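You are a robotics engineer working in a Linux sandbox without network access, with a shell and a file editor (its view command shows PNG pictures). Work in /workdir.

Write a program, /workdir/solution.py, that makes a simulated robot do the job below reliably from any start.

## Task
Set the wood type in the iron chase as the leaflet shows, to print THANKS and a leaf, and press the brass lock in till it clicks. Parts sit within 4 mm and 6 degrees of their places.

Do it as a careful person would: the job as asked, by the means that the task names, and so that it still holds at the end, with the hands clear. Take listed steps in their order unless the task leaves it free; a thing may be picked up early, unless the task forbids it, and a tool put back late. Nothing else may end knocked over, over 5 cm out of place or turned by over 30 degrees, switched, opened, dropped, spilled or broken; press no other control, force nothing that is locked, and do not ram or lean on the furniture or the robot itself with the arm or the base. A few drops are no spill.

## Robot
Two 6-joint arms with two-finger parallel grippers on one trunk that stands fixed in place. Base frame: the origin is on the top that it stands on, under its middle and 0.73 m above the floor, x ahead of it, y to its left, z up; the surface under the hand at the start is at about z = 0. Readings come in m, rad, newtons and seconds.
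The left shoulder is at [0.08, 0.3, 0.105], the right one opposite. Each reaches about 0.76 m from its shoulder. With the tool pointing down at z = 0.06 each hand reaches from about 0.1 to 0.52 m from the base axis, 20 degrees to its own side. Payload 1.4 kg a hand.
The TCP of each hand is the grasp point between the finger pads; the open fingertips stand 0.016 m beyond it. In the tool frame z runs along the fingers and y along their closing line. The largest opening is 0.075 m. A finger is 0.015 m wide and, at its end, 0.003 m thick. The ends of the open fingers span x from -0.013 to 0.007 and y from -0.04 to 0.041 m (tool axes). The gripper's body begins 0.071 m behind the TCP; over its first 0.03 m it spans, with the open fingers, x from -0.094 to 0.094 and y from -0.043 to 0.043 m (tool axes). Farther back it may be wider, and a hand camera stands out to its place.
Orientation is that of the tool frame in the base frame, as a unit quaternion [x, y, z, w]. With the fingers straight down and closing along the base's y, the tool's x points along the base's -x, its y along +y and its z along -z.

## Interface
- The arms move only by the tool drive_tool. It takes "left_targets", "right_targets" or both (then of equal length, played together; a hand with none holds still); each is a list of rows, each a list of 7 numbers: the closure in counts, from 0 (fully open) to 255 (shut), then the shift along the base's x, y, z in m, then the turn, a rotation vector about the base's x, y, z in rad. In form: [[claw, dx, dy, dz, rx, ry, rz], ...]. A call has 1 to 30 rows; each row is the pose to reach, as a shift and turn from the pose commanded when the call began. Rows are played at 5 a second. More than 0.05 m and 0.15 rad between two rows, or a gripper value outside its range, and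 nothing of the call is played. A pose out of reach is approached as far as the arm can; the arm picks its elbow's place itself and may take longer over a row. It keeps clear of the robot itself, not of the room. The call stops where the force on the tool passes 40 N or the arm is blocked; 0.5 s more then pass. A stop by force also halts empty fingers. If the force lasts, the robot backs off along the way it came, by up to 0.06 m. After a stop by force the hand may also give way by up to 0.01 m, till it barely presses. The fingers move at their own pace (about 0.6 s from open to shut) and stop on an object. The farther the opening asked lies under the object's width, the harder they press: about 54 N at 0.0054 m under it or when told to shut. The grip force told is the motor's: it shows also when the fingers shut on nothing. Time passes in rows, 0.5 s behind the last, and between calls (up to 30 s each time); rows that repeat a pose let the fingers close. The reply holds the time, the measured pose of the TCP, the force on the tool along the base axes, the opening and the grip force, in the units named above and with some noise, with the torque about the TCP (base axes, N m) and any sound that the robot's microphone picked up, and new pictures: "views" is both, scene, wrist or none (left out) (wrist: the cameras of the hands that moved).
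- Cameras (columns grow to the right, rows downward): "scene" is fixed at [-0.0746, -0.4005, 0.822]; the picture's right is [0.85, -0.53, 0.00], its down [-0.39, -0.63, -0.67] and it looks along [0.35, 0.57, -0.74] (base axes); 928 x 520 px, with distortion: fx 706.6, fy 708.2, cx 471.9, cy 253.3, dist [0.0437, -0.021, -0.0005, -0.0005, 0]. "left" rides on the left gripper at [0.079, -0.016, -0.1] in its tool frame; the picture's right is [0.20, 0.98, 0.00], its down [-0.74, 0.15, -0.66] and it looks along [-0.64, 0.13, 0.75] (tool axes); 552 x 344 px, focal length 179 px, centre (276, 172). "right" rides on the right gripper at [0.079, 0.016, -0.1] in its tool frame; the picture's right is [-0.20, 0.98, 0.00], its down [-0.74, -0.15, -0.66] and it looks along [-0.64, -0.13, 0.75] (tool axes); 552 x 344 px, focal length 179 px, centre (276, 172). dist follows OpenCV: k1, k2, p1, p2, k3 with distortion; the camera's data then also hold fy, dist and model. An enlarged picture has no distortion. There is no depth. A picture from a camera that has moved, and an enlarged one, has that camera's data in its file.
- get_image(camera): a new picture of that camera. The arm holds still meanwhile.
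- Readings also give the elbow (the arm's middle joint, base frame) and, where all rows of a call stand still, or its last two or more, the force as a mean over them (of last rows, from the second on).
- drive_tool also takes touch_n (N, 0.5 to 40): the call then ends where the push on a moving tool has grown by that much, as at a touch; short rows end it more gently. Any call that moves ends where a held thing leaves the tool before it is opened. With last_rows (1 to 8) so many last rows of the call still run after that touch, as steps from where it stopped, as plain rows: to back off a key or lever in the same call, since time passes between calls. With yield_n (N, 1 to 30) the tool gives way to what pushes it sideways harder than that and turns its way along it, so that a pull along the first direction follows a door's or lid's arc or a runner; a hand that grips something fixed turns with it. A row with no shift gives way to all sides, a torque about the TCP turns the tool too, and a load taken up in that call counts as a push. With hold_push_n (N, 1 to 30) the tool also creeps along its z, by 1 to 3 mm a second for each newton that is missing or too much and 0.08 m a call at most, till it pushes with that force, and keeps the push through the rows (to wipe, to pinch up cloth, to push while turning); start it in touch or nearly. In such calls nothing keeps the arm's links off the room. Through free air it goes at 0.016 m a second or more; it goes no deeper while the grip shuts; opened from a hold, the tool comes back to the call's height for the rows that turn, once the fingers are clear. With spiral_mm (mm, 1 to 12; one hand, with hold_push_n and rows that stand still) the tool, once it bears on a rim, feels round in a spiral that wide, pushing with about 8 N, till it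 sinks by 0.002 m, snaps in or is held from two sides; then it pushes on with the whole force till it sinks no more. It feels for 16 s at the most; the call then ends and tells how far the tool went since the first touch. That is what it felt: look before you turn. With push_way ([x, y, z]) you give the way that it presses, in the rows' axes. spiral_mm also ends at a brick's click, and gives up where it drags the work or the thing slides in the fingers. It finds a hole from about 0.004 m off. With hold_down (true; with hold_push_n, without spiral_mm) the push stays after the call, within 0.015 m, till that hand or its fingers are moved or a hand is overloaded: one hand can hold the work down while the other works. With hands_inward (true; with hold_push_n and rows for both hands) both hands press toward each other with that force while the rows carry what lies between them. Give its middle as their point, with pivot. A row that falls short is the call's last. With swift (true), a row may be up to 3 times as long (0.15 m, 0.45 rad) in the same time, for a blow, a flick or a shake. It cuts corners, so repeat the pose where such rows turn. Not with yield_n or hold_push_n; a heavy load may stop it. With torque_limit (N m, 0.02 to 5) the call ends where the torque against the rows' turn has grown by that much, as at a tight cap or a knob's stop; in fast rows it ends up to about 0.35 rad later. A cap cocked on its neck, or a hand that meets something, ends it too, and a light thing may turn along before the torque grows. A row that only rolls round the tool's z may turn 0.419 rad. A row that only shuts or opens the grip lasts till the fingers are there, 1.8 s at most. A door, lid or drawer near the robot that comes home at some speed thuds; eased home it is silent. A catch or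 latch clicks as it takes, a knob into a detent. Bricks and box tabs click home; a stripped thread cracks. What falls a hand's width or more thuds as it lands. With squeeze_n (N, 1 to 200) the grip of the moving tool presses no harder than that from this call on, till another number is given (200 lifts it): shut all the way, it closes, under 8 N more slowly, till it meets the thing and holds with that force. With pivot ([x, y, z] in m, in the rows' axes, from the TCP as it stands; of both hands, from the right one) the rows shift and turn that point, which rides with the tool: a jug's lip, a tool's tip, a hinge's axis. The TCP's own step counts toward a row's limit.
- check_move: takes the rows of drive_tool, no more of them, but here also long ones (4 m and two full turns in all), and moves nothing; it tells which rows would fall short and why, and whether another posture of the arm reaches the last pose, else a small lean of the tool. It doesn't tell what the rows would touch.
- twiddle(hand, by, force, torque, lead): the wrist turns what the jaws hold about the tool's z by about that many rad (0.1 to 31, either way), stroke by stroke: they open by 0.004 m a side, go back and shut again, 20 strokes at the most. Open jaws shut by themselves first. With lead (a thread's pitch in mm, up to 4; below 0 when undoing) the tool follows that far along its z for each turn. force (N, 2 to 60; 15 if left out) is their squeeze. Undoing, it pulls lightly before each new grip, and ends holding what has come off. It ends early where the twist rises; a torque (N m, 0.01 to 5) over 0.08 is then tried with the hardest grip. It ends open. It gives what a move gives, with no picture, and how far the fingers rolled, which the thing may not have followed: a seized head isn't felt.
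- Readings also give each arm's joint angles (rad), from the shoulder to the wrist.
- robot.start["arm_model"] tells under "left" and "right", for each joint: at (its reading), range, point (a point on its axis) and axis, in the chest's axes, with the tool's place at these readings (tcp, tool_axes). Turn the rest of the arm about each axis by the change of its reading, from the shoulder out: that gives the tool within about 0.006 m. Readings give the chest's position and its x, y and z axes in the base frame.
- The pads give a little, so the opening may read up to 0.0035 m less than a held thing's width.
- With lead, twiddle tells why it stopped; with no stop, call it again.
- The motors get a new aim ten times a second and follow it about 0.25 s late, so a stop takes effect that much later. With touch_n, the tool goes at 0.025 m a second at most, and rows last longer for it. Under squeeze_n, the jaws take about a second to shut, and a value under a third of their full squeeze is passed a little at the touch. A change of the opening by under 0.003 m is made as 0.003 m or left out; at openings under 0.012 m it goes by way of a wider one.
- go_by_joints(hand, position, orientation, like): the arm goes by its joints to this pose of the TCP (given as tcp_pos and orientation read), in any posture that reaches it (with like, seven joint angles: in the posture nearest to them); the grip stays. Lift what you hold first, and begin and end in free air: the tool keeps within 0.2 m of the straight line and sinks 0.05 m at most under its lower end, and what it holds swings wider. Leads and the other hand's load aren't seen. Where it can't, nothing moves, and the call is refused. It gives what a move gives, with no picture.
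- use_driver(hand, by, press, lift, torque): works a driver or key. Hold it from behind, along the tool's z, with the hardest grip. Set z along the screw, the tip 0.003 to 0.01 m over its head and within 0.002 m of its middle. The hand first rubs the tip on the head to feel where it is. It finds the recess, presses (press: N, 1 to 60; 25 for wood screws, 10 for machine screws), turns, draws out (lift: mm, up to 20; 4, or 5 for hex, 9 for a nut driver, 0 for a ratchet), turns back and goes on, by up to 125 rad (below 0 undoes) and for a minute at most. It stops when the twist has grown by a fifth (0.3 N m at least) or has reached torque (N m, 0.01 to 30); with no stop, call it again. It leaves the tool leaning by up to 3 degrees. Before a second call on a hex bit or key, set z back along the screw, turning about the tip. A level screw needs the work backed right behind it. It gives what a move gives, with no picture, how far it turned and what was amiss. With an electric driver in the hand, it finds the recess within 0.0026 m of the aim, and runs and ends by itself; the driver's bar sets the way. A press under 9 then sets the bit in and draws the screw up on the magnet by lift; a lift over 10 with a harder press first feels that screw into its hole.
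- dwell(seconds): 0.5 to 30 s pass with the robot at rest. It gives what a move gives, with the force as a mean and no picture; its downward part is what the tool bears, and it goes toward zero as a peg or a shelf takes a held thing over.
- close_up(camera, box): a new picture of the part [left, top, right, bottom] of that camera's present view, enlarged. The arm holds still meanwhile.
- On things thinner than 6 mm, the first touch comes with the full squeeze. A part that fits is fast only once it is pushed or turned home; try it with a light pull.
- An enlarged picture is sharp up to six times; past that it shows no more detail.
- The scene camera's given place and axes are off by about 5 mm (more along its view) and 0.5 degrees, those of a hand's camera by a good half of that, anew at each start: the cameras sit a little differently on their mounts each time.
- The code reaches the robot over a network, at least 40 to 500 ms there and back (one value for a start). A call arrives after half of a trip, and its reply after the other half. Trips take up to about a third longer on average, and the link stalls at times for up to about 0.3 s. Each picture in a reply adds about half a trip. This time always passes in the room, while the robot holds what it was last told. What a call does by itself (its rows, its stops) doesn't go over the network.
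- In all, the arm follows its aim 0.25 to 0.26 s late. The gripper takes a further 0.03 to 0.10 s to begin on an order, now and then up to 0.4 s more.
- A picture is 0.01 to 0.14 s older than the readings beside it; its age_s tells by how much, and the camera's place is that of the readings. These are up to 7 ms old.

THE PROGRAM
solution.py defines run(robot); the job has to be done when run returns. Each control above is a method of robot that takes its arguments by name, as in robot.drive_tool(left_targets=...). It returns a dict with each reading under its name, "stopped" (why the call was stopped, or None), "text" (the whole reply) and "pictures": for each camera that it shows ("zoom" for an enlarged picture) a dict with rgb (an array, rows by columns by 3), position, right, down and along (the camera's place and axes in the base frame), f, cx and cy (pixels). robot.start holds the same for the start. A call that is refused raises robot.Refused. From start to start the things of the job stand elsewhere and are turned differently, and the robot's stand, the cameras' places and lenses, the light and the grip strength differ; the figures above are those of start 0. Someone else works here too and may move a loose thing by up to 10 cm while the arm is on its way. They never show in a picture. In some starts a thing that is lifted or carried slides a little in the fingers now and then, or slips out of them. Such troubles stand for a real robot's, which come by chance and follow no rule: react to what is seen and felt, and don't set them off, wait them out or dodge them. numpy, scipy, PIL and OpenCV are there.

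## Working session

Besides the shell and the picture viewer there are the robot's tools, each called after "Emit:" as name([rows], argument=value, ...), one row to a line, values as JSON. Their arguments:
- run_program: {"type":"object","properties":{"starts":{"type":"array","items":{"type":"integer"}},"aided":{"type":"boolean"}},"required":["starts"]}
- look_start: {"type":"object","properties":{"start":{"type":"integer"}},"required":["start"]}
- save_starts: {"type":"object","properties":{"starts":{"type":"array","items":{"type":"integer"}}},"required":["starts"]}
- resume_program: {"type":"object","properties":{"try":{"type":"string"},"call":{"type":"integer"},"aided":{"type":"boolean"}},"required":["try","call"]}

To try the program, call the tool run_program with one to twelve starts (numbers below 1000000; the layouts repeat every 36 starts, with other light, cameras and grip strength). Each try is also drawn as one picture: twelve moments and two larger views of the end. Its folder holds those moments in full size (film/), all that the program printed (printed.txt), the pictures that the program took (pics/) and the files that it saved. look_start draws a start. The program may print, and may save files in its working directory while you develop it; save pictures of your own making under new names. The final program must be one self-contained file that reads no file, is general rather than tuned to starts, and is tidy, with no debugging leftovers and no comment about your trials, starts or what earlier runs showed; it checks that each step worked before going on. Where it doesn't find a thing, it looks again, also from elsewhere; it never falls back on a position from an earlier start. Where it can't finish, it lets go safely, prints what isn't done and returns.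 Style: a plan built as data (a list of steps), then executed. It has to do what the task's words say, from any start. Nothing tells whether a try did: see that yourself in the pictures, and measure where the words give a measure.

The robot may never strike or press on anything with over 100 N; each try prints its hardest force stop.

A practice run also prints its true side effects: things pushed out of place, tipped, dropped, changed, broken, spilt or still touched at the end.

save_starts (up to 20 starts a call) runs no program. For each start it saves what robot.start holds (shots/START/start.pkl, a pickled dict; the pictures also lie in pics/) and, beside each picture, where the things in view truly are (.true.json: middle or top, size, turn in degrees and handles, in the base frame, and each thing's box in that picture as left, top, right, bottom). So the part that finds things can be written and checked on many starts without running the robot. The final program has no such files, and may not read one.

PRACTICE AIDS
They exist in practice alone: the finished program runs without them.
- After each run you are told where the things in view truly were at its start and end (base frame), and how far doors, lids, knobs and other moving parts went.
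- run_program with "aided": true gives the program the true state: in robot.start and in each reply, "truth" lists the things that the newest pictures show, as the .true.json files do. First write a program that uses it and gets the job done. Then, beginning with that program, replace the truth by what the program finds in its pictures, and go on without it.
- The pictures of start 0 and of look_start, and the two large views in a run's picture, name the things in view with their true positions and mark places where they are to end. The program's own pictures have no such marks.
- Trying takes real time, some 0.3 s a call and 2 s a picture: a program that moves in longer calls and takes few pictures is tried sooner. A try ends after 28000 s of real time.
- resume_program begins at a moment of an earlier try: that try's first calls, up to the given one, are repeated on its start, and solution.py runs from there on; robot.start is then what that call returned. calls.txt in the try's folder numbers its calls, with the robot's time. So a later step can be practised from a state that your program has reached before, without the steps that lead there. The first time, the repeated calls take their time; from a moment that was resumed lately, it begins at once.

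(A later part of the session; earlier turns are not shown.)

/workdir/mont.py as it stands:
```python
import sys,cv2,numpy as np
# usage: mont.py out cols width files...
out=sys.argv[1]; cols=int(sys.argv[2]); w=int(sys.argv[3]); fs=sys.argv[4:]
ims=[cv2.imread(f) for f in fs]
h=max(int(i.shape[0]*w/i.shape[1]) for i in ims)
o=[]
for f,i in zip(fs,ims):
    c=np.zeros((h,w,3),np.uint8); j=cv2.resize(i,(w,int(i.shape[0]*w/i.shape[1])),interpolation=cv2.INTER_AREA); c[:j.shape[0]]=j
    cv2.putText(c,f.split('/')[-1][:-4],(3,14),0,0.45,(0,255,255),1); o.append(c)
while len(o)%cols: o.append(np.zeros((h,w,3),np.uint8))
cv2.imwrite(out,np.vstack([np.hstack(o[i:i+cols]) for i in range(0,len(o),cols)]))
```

View /workdir/m.png

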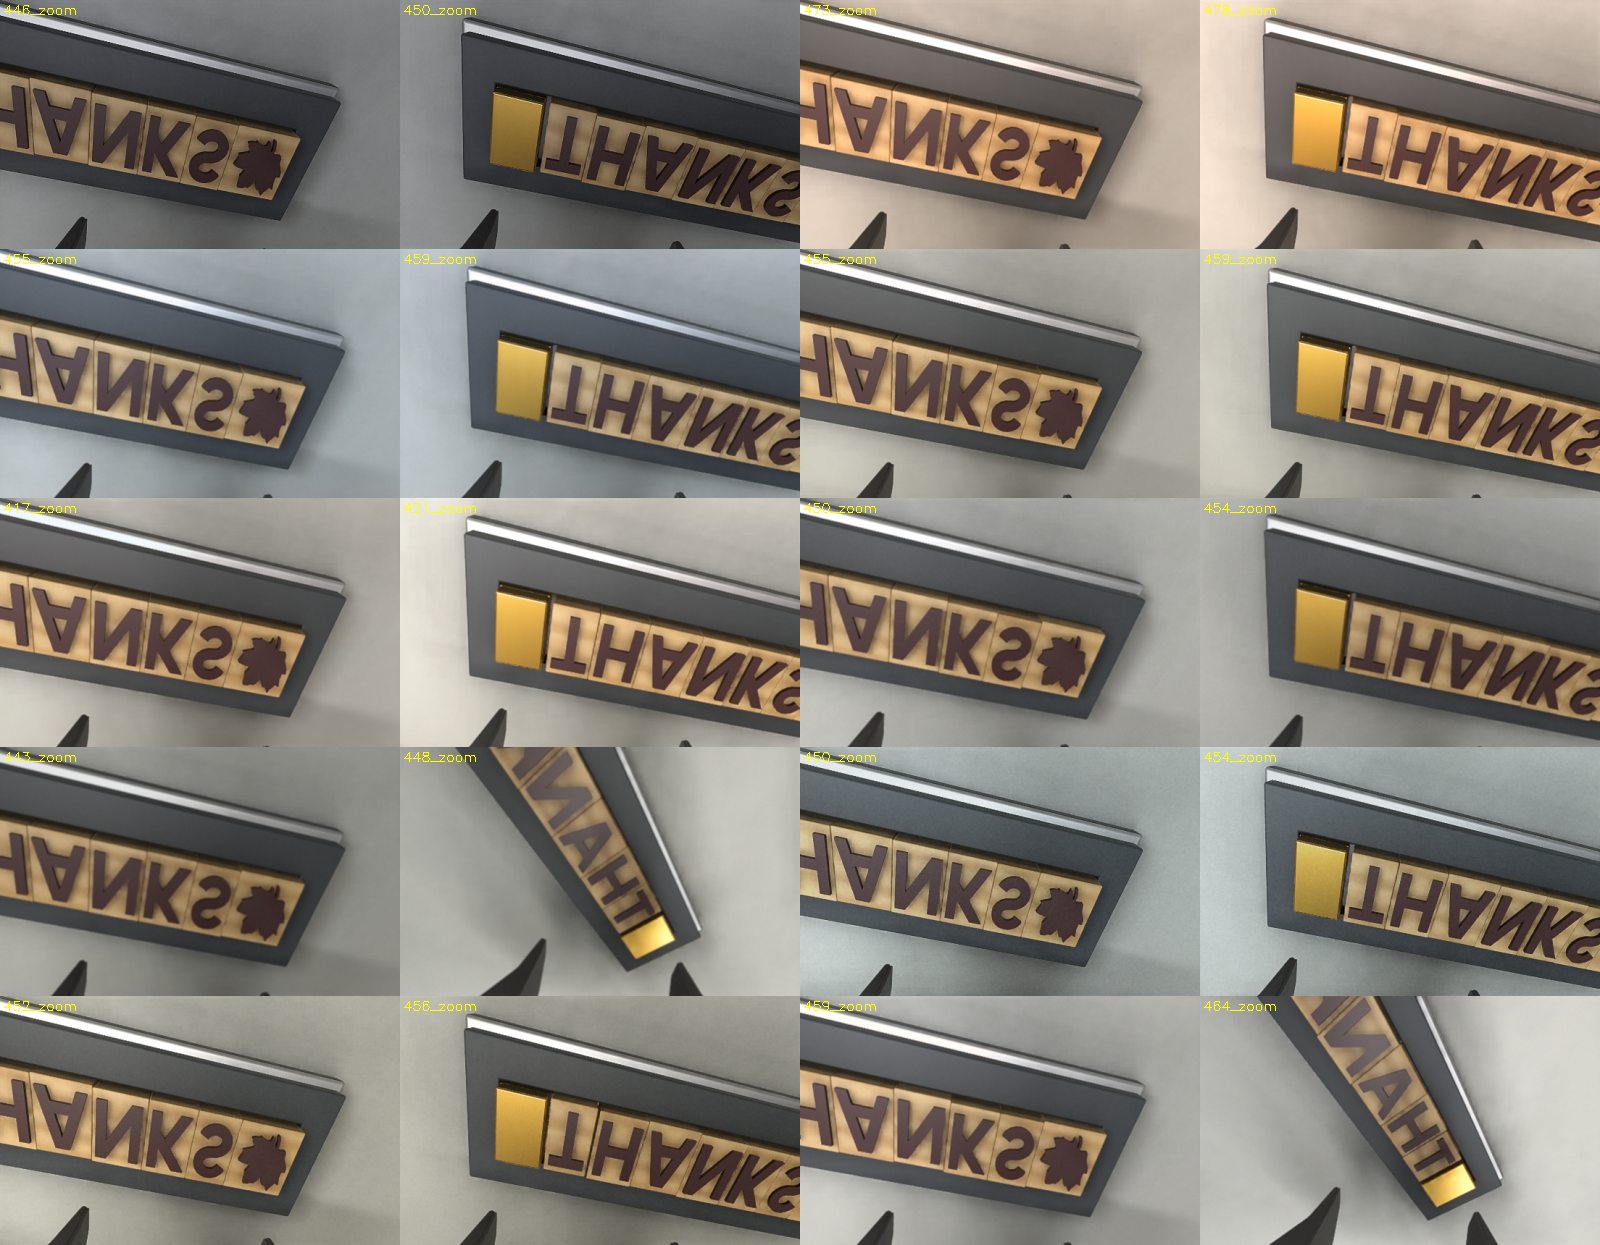

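View /workdir/m1.png

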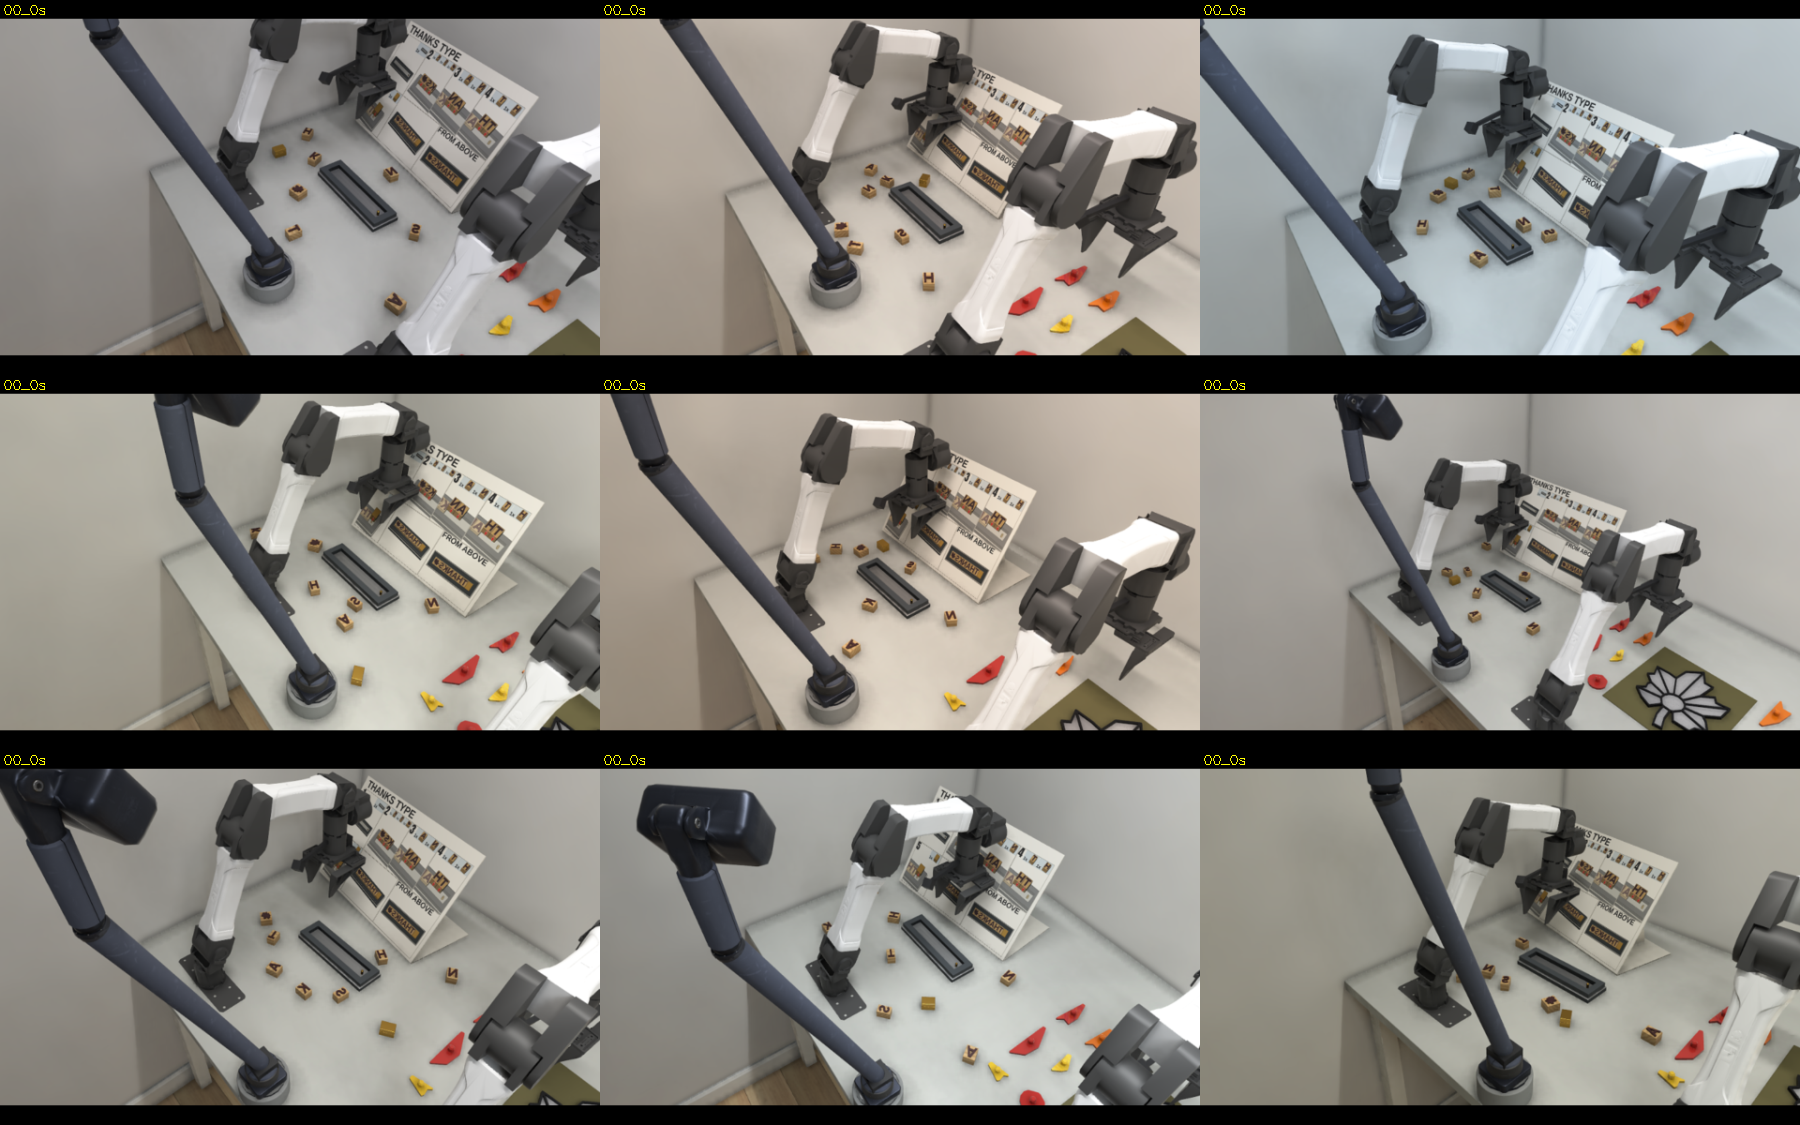

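Emit:
run_program(starts=[30,31,32,33,34,35])

```text
start 30: the program ran to its end; ended at 474 s after 421 calls; force stops 0; side effects: none; picture: runs/034_start30/film.png
truly, at the start (base frame, m): leaf block middle [0.331, 0.408, 0.012], turned 62.0 degrees; letter s block middle [0.421, 0.236, 0.012], turned -22.0 degrees; letter k block middle [0.283, 0.476, 0.012], turned -155.0 degrees; letter n block middle [0.144, 0.025, 0.012], turned -78.0 degrees; letter a block middle [0.332, -0.039, 0.012], turned 75.0 degrees; letter h block middle [0.152, 0.288, 0.012], turned 36.0 degrees; letter t block middle [0.334, 0.32, 0.012], turned 107.0 degrees; brass lock middle [0.242, 0.345, 0.011], turned -81.0 degrees; leaf pane middle [0.365, -0.257, 0.01], turned -165.0 degrees; leaf pane middle [0.48, -0.257, 0.01], turned 35.0 degrees; leaf pane middle [0.345, -0.185, 0.01], turned 91.0 degrees; leaf pane middle [0.479, -0.178, 0.01], turned 134.0 degrees; iron chase middle [0.34, 0.16, 0.012], turned -90.0 degrees; large silicone mat middle [0.36, -0.44, 0.001], turned -90.0 degrees; leaf frame middle [0.36, -0.442, 0.006], turned -90.0 degrees; leaf pane middle [0.237, -0.191, 0.01], turned 89.0 degrees
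truly, at the end (base frame, m): leaf block middle [0.34, 0.24, 0.024], turned -90.0 degrees; letter s block middle [0.34, 0.215, 0.024], turned -90.0 degrees; letter k block middle [0.341, 0.194, 0.024], turned -90.0 degrees; letter n block middle [0.341, 0.171, 0.024], turned -90.0 degrees; letter a block middle [0.341, 0.146, 0.024], turned -90.0 degrees; letter h block middle [0.34, 0.122, 0.024], turned -90.0 degrees; letter t block middle [0.34, 0.1, 0.024], turned -90.0 degrees; brass lock middle [0.34, 0.076, 0.023], turned 90.0 degrees; leaf pane middle [0.25, -0.279, 0.01], turned 74.0 degrees; leaf pane middle [0.237, -0.191, 0.01], turned 89.0 degrees; leaf pane middle [0.365, -0.257, 0.01], turned -165.0 degrees; iron chase middle [0.34, 0.16, 0.012], turned -90.0 degrees; leaf pane middle [0.345, -0.185, 0.01], turned 91.0 degrees; leaf frame middle [0.36, -0.442, 0.006], turned -90.0 degrees; large silicone mat middle [0.36, -0.44, 0.001], turned -90.0 degrees; leaf pane middle [0.48, -0.257, 0.01], turned 35.0 degrees
The type is set and the lock has clicked home.

start 31: the program ran to its end; ended at 602 s after 415 calls; force stops 0; side effects: none; picture: runs/034_start31/film.png
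truly, at the start (base frame, m): leaf block middle [0.338, 0.313, 0.012], turned -152.0 degrees; letter s block middle [0.244, 0.036, 0.012], turned 77.0 degrees; letter k block middle [0.302, 0.372, 0.012], turned -139.0 degrees; letter n block middle [0.164, 0.242, 0.012], turned 69.0 degrees; letter a block middle [0.231, 0.085, 0.012], turned 178.0 degrees; letter h block middle [0.158, 0.334, 0.012], turned 16.0 degrees; letter t block middle [0.397, 0.399, 0.012], turned 65.0 degrees; brass lock middle [0.225, -0.127, 0.011], turned 157.0 degrees; leaf pane middle [0.365, -0.257, 0.01], turned -165.0 degrees; leaf pane middle [0.48, -0.257, 0.01], turned 35.0 degrees; leaf pane middle [0.345, -0.185, 0.01], turned 91.0 degrees; iron chase middle [0.34, 0.16, 0.012], turned -90.0 degrees; leaf pane middle [0.479, -0.178, 0.01], turned 134.0 degrees; large silicone mat middle [0.36, -0.44, 0.001], turned -90.0 degrees; leaf frame middle [0.36, -0.442, 0.006], turned -90.0 degrees; leaf pane middle [0.237, -0.191, 0.01], turned 89.0 degrees
truly, at the end (base frame, m): leaf block middle [0.34, 0.24, 0.024], turned -90.0 degrees; letter s block middle [0.34, 0.215, 0.024], turned 90.0 degrees; letter k block middle [0.341, 0.194, 0.024], turned -90.0 degrees; letter n block middle [0.341, 0.171, 0.024], turned 90.0 degrees; letter a block middle [0.341, 0.147, 0.024], turned -90.0 degrees; letter h block middle [0.34, 0.122, 0.024], turned -90.0 degrees; letter t block middle [0.34, 0.1, 0.024], turned -90.0 degrees; brass lock middle [0.34, 0.076, 0.023], turned 91.0 degrees; leaf pane middle [0.25, -0.279, 0.01], turned 74.0 degrees; leaf pane middle [0.237, -0.191, 0.01], turned 89.0 degrees; leaf pane middle [0.365, -0.257, 0.01], turned -165.0 degrees; leaf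 pane middle [0.345, -0.185, 0.01], turned 91.0 degrees; iron chase middle [0.34, 0.16, 0.012], turned -90.0 degrees; leaf frame middle [0.36, -0.442, 0.006], turned -90.0 degrees; large silicone mat middle [0.36, -0.44, 0.001], turned -90.0 degrees; leaf pane middle [0.48, -0.257, 0.01], turned 35.0 degrees
The type is set and the lock has clicked home.

start 32: the program ran to its end; ended at 432 s after 402 calls; force stops 0; side effects: none; picture: runs/034_start32/film.png
truly, at the start (base frame, m): leaf block middle [0.295, -0.046, 0.012], turned 115.0 degrees; letter s block middle [0.203, -0.108, 0.012], turned 105.0 degrees; letter k block middle [0.192, 0.003, 0.012], turned 88.0 degrees; letter n block middle [0.203, -0.05, 0.012], turned -71.0 degrees; letter a block middle [0.099, -0.031, 0.012], turned 152.0 degrees; letter h block middle [0.296, 0.322, 0.012], turned 117.0 degrees; letter t block middle [0.162, 0.142, 0.012], turned 116.0 degrees; brass lock middle [0.207, 0.201, 0.011], turned -4.0 degrees; leaf pane middle [0.43, -0.307, 0.01], turned 35.0 degrees; leaf pane middle [0.429, -0.228, 0.01], turned 134.0 degrees; leaf pane middle [0.315, -0.307, 0.01], turned -165.0 degrees; leaf pane middle [0.295, -0.235, 0.01], turned 91.0 degrees; iron chase middle [0.29, 0.11, 0.012], turned -90.0 degrees; thanks type leaflet middle [0.539, 0.099, 0.133], turned -81.0 degrees; large silicone mat middle [0.31, -0.49, 0.001], turned -90.0 degrees; leaf frame middle [0.31, -0.492, 0.006], turned -90.0 degrees
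truly, at the end (base frame, m): leaf block middle [0.291, 0.19, 0.024], turned -90.0 degrees; letter s block middle [0.291, 0.165, 0.024], turned 90.0 degrees; letter k block middle [0.29, 0.144, 0.024], turned -90.0 degrees; letter n block middle [0.29, 0.121, 0.024], turned -90.0 degrees; letter a block middle [0.291, 0.096, 0.024], turned -90.0 degrees; letter h block middle [0.29, 0.072, 0.024], turned -90.0 degrees; letter t block middle [0.29, 0.05, 0.024], turned -90.0 degrees; brass lock middle [0.29, 0.026, 0.023], turned -91.0 degrees; leaf pane middle [0.315, -0.307, 0.01], turned -165.0 degrees; leaf pane middle [0.2, -0.329, 0.01], turned 74.0 degrees; leaf pane middle [0.295, -0.235, 0.01], turned 91.0 degrees; leaf pane middle [0.187, -0.241, 0.01], turned 89.0 degrees; leaf pane middle [0.43, -0.307, 0.01], turned 35.0 degrees; iron chase middle [0.29, 0.11, 0.012], turned -90.0 degrees; leaf pane middle [0.429, -0.228, 0.01], turned 134.0 degrees; large silicone mat middle [0.31, -0.49, 0.001], turned -90.0 degrees
The type is set and the lock has clicked home.

start 33: the program ran to its end; ended at 463 s after 392 calls; force stops 0; side effects: none; picture: runs/034_start33/film.png
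truly, at the start (base frame, m): leaf block middle [0.413, 0.244, 0.012], turned 177.0 degrees; letter s block middle [0.385, -0.045, 0.012], turned -126.0 degrees; letter k block middle [0.237, 0.357, 0.012], turned -73.0 degrees; letter n block middle [0.269, 0.085, 0.012], turned 98.0 degrees; letter a block middle [0.273, 0.028, 0.012], turned 5.0 degrees; letter h block middle [0.211, 0.139, 0.012], turned -24.0 degrees; letter t block middle [0.197, -0.025, 0.012], turned -78.0 degrees; brass lock middle [0.234, 0.236, 0.011], turned -117.0 degrees; leaf pane middle [0.365, -0.307, 0.01], turned -165.0 degrees; leaf pane middle [0.48, -0.307, 0.01], turned 35.0 degrees; leaf pane middle [0.345, -0.235, 0.01], turned 91.0 degrees; leaf pane middle [0.479, -0.228, 0.01], turned 134.0 degrees; iron chase middle [0.34, 0.11, 0.012], turned -90.0 degrees; large silicone mat middle [0.36, -0.49, 0.001], turned -90.0 degrees; leaf frame middle [0.36, -0.492, 0.006], turned -90.0 degrees; thanks type leaflet middle [0.593, 0.138, 0.133], turned -85.0 degrees
truly, at the end (base frame, m): leaf block middle [0.34, 0.19, 0.024], turned -90.0 degrees; letter s block middle [0.341, 0.165, 0.024], turned 90.0 degrees; letter k block middle [0.341, 0.144, 0.024], turned -90.0 degrees; letter n block middle [0.34, 0.121, 0.024], turned 90.0 degrees; letter a block middle [0.34, 0.096, 0.024], turned -90.0 degrees; letter h block middle [0.341, 0.072, 0.024], turned -90.0 degrees; letter t block middle [0.34, 0.05, 0.024], turned -90.0 degrees; brass lock middle [0.34, 0.026, 0.023], turned -90.0 degrees; leaf pane middle [0.25, -0.329, 0.01], turned 74.0 degrees; leaf pane middle [0.237, -0.241, 0.01], turned 89.0 degrees; leaf pane middle [0.365, -0.307, 0.01], turned -165.0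 degrees; leaf pane middle [0.345, -0.235, 0.01], turned 91.0 degrees; iron chase middle [0.34, 0.11, 0.012], turned -90.0 degrees; large silicone mat middle [0.36, -0.49, 0.001], turned -90.0 degrees; leaf frame middle [0.36, -0.492, 0.006], turned -90.0 degrees; leaf pane middle [0.48, -0.307, 0.01], turned 35.0 degrees
The type is set and the lock has clicked home.

start 34: the program ran to its end; ended at 542 s after 436 calls; force stops 0; side effects: none; picture: runs/034_start34/film.png
truly, at the start (base frame, m): leaf block middle [0.346, -0.023, 0.012], turned 27.0 degrees; letter s block middle [0.435, 0.208, 0.012], turned 36.0 degrees; letter k block middle [0.218, 0.457, 0.012], turned -80.0 degrees; letter n block middle [0.304, 0.339, 0.012], turned 142.0 degrees; letter a block middle [0.408, -0.091, 0.012], turned -171.0 degrees; letter h block middle [0.356, 0.402, 0.012], turned -105.0 degrees; letter t block middle [0.191, 0.172, 0.012], turned 28.0 degrees; brass lock middle [0.187, 0.245, 0.011], turned 137.0 degrees; leaf pane middle [0.365, -0.257, 0.01], turned -165.0 degrees; leaf pane middle [0.48, -0.257, 0.01], turned 35.0 degrees; leaf pane middle [0.345, -0.185, 0.01], turned 91.0 degrees; iron chase middle [0.34, 0.16, 0.012], turned -90.0 degrees; leaf pane middle [0.479, -0.178, 0.01], turned 134.0 degrees; leaf pane middle [0.25, -0.279, 0.01], turned 74.0 degrees; large silicone mat middle [0.36, -0.44, 0.001], turned -90.0 degrees; leaf frame middle [0.36, -0.442, 0.006], turned -90.0 degrees
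truly, at the end (base frame, m): leaf block middle [0.341, 0.24, 0.024], turned -90.0 degrees; letter s block middle [0.341, 0.215, 0.024], turned -90.0 degrees; letter k block middle [0.341, 0.194, 0.024], turned -90.0 degrees; letter n block middle [0.34, 0.171, 0.024], turned 90.0 degrees; letter a block middle [0.341, 0.146, 0.024], turned -90.0 degrees; letter h block middle [0.34, 0.122, 0.024], turned 90.0 degrees; letter t block middle [0.34, 0.1, 0.024], turned -91.0 degrees; brass lock middle [0.34, 0.076, 0.023], turned -90.0 degrees; leaf pane middle [0.25, -0.279, 0.01], turned 74.0 degrees; leaf pane middle [0.237, -0.191, 0.01], turned 89.0 degrees; leaf pane middle [0.365, -0.257, 0.01], turned -165.0 degrees; leaf pane middle [0.345, -0.185, 0.01], turned 91.0 degrees; iron chase middle [0.34, 0.16, 0.012], turned -90.0 degrees; leaf frame middle [0.36, -0.442, 0.006], turned -90.0 degrees; large silicone mat middle [0.36, -0.44, 0.001], turned -90.0 degrees; leaf pane middle [0.48, -0.257, 0.01], turned 35.0 degrees
The type is set and the lock has clicked home.

start 35: the program ran to its end; ended at 528 s after 391 calls; force stops 0; side effects: none; picture: runs/034_start35/film.png
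truly, at the start (base frame, m): leaf block middle [0.422, 0.227, 0.012], turned -158.0 degrees; letter k block middle [0.264, 0.333, 0.012], turned -180.0 degrees; letter n block middle [0.412, 0.086, 0.012], turned -125.0 degrees; letter a block middle [0.238, 0.21, 0.012], turned -71.0 degrees; letter h block middle [0.334, 0.349, 0.012], turned 61.0 degrees; letter t block middle [0.302, 0.409, 0.012], turned -26.0 degrees; brass lock middle [0.412, 0.379, 0.011], turned -150.0 degrees; leaf pane middle [0.365, -0.307, 0.01], turned -165.0 degrees; leaf pane middle [0.48, -0.307, 0.01], turned 35.0 degrees; leaf pane middle [0.345, -0.235, 0.01], turned 91.0 degrees; leaf pane middle [0.479, -0.228, 0.01], turned 134.0 degrees; leaf pane middle [0.237, -0.241, 0.01], turned 89.0 degrees; thanks type leaflet middle [0.592, 0.201, 0.133], turned -83.0 degrees; iron chase middle [0.34, 0.11, 0.012], turned -90.0 degrees; large silicone mat middle [0.36, -0.49, 0.001], turned -90.0 degrees; leaf frame middle [0.36, -0.492, 0.006], turned -90.0 degrees
truly, at the end (base frame, m): leaf block middle [0.34, 0.19, 0.024], turned -90.0 degrees; letter s block middle [0.34, 0.165, 0.024], turned -90.0 degrees; letter k block middle [0.34, 0.144, 0.024], turned -90.0 degrees; letter n block middle [0.341, 0.121, 0.024], turned 90.0 degrees; letter a block middle [0.341, 0.096, 0.024], turned -90.0 degrees; letter h block middle [0.34, 0.072, 0.024], turned -90.0 degrees; letter t block middle [0.34, 0.05, 0.024], turned -90.0 degrees; brass lock middle [0.34, 0.026, 0.023], turned 89.0 degrees; leaf pane middle [0.25, -0.329, 0.01], turned 74.0 degrees; leaf pane middle [0.237, -0.241, 0.01], turned 89.0 degrees; leaf pane middle [0.365, -0.307, 0.01], turned -165.0 degrees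; leaf pane middle [0.345, -0.235, 0.01], turned 91.0 degrees; iron chase middle [0.34, 0.11, 0.012], turned -90.0 degrees; large silicone mat middle [0.36, -0.49, 0.001], turned -90.0 degrees; leaf frame middle [0.36, -0.492, 0.006], turned -90.0 degrees; leaf pane middle [0.48, -0.307, 0.01], turned 35.0 degrees
lock: there is less room around the lock than it seemed; trying again
The type is set and the lock has clicked home.
```

```bash
cd /workdir; cmp solution.py runs/034_start35/solution.py && cmp solution.py runs/033_start20/solution.py && echo same; f=""; for s in 30 31 32 33 34 35; do f="$f $(ls runs/034_start$s/pics/*_zoom.png | sort -V | tail -4 | sed -n '2p;4p')"; done; python3 mont.py m.png 4 400 $f; python3 mont.py m1.png 3 600 runs/033_start20/film/00_* runs/033_start20/film/07_* runs/033_start20/film/08_*; cat runs/03[34]_start*/printed.txt | sort | uniq -c
```

```text
same
      1 H: the H is no longer at (0.319, 0.382, 0.000); trying again
      1 H: there is less room around the H than it seemed; trying again
     16 The type is set and the lock has clicked home.
      1 lock: there is less room around the lock than it seemed; trying again
```

View /workdir/m.png

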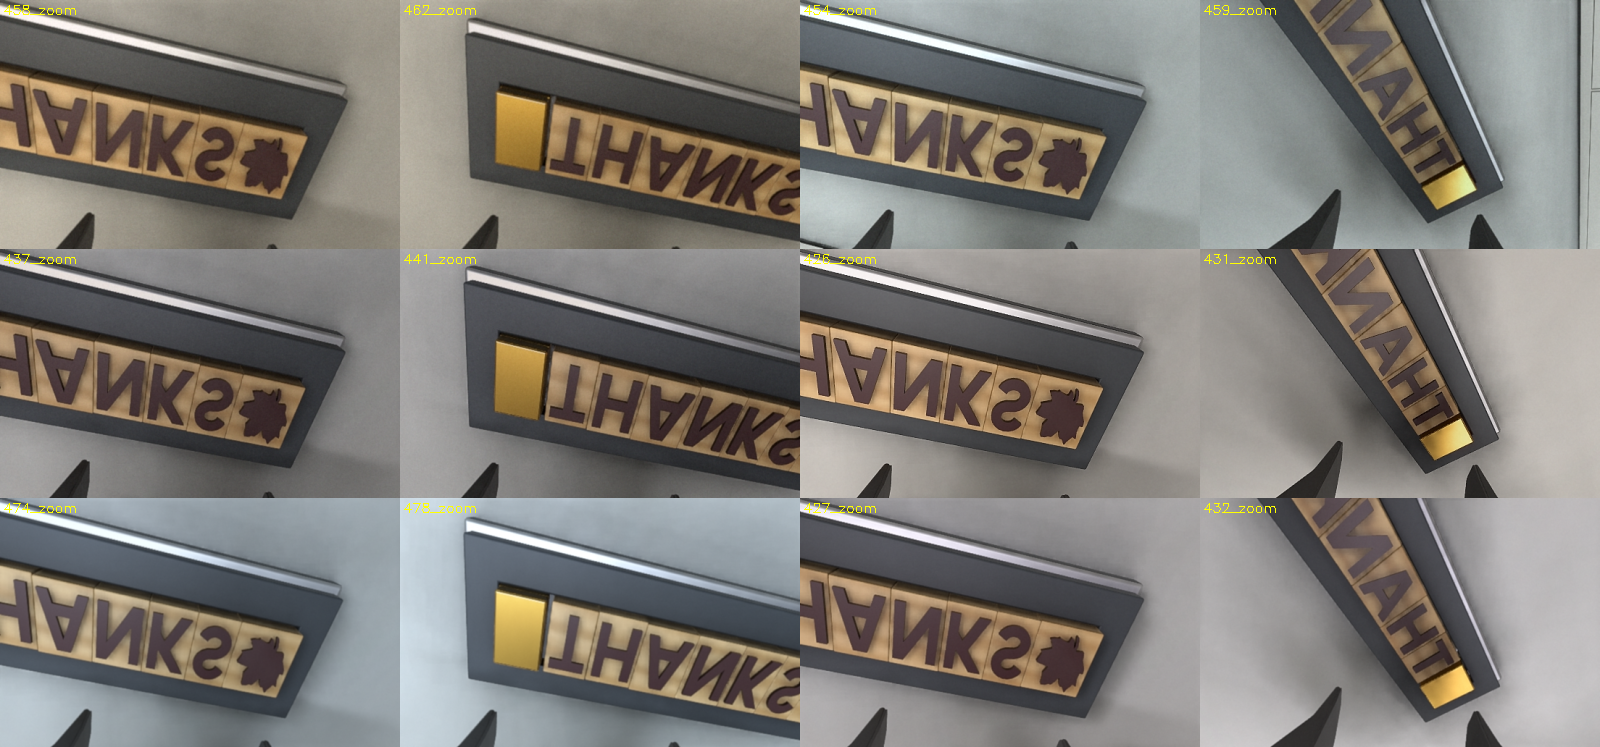

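View /workdir/m1.png

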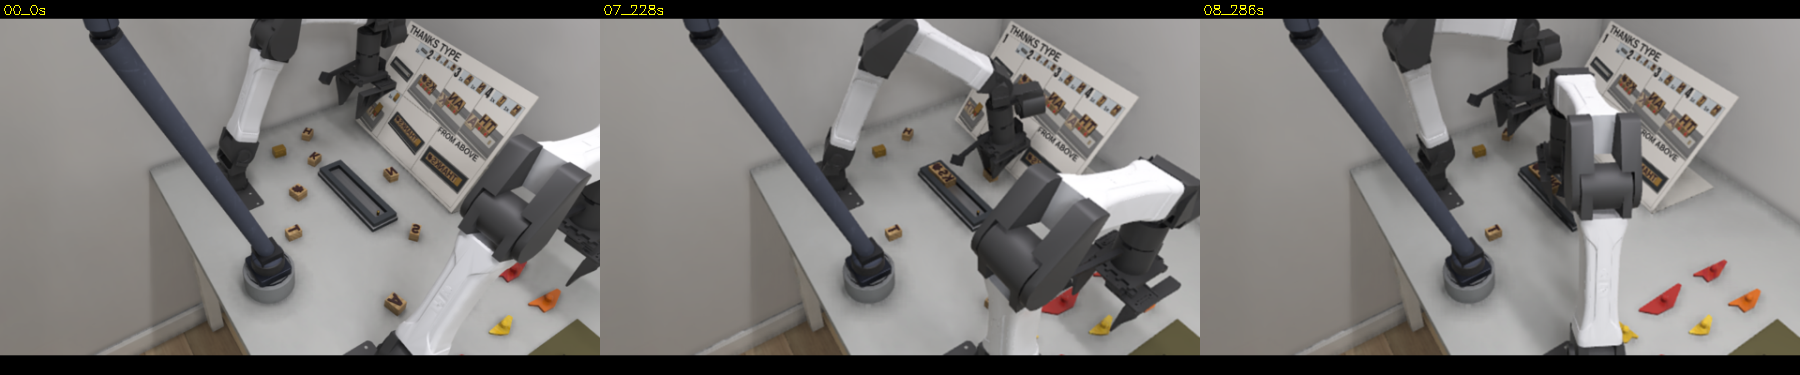

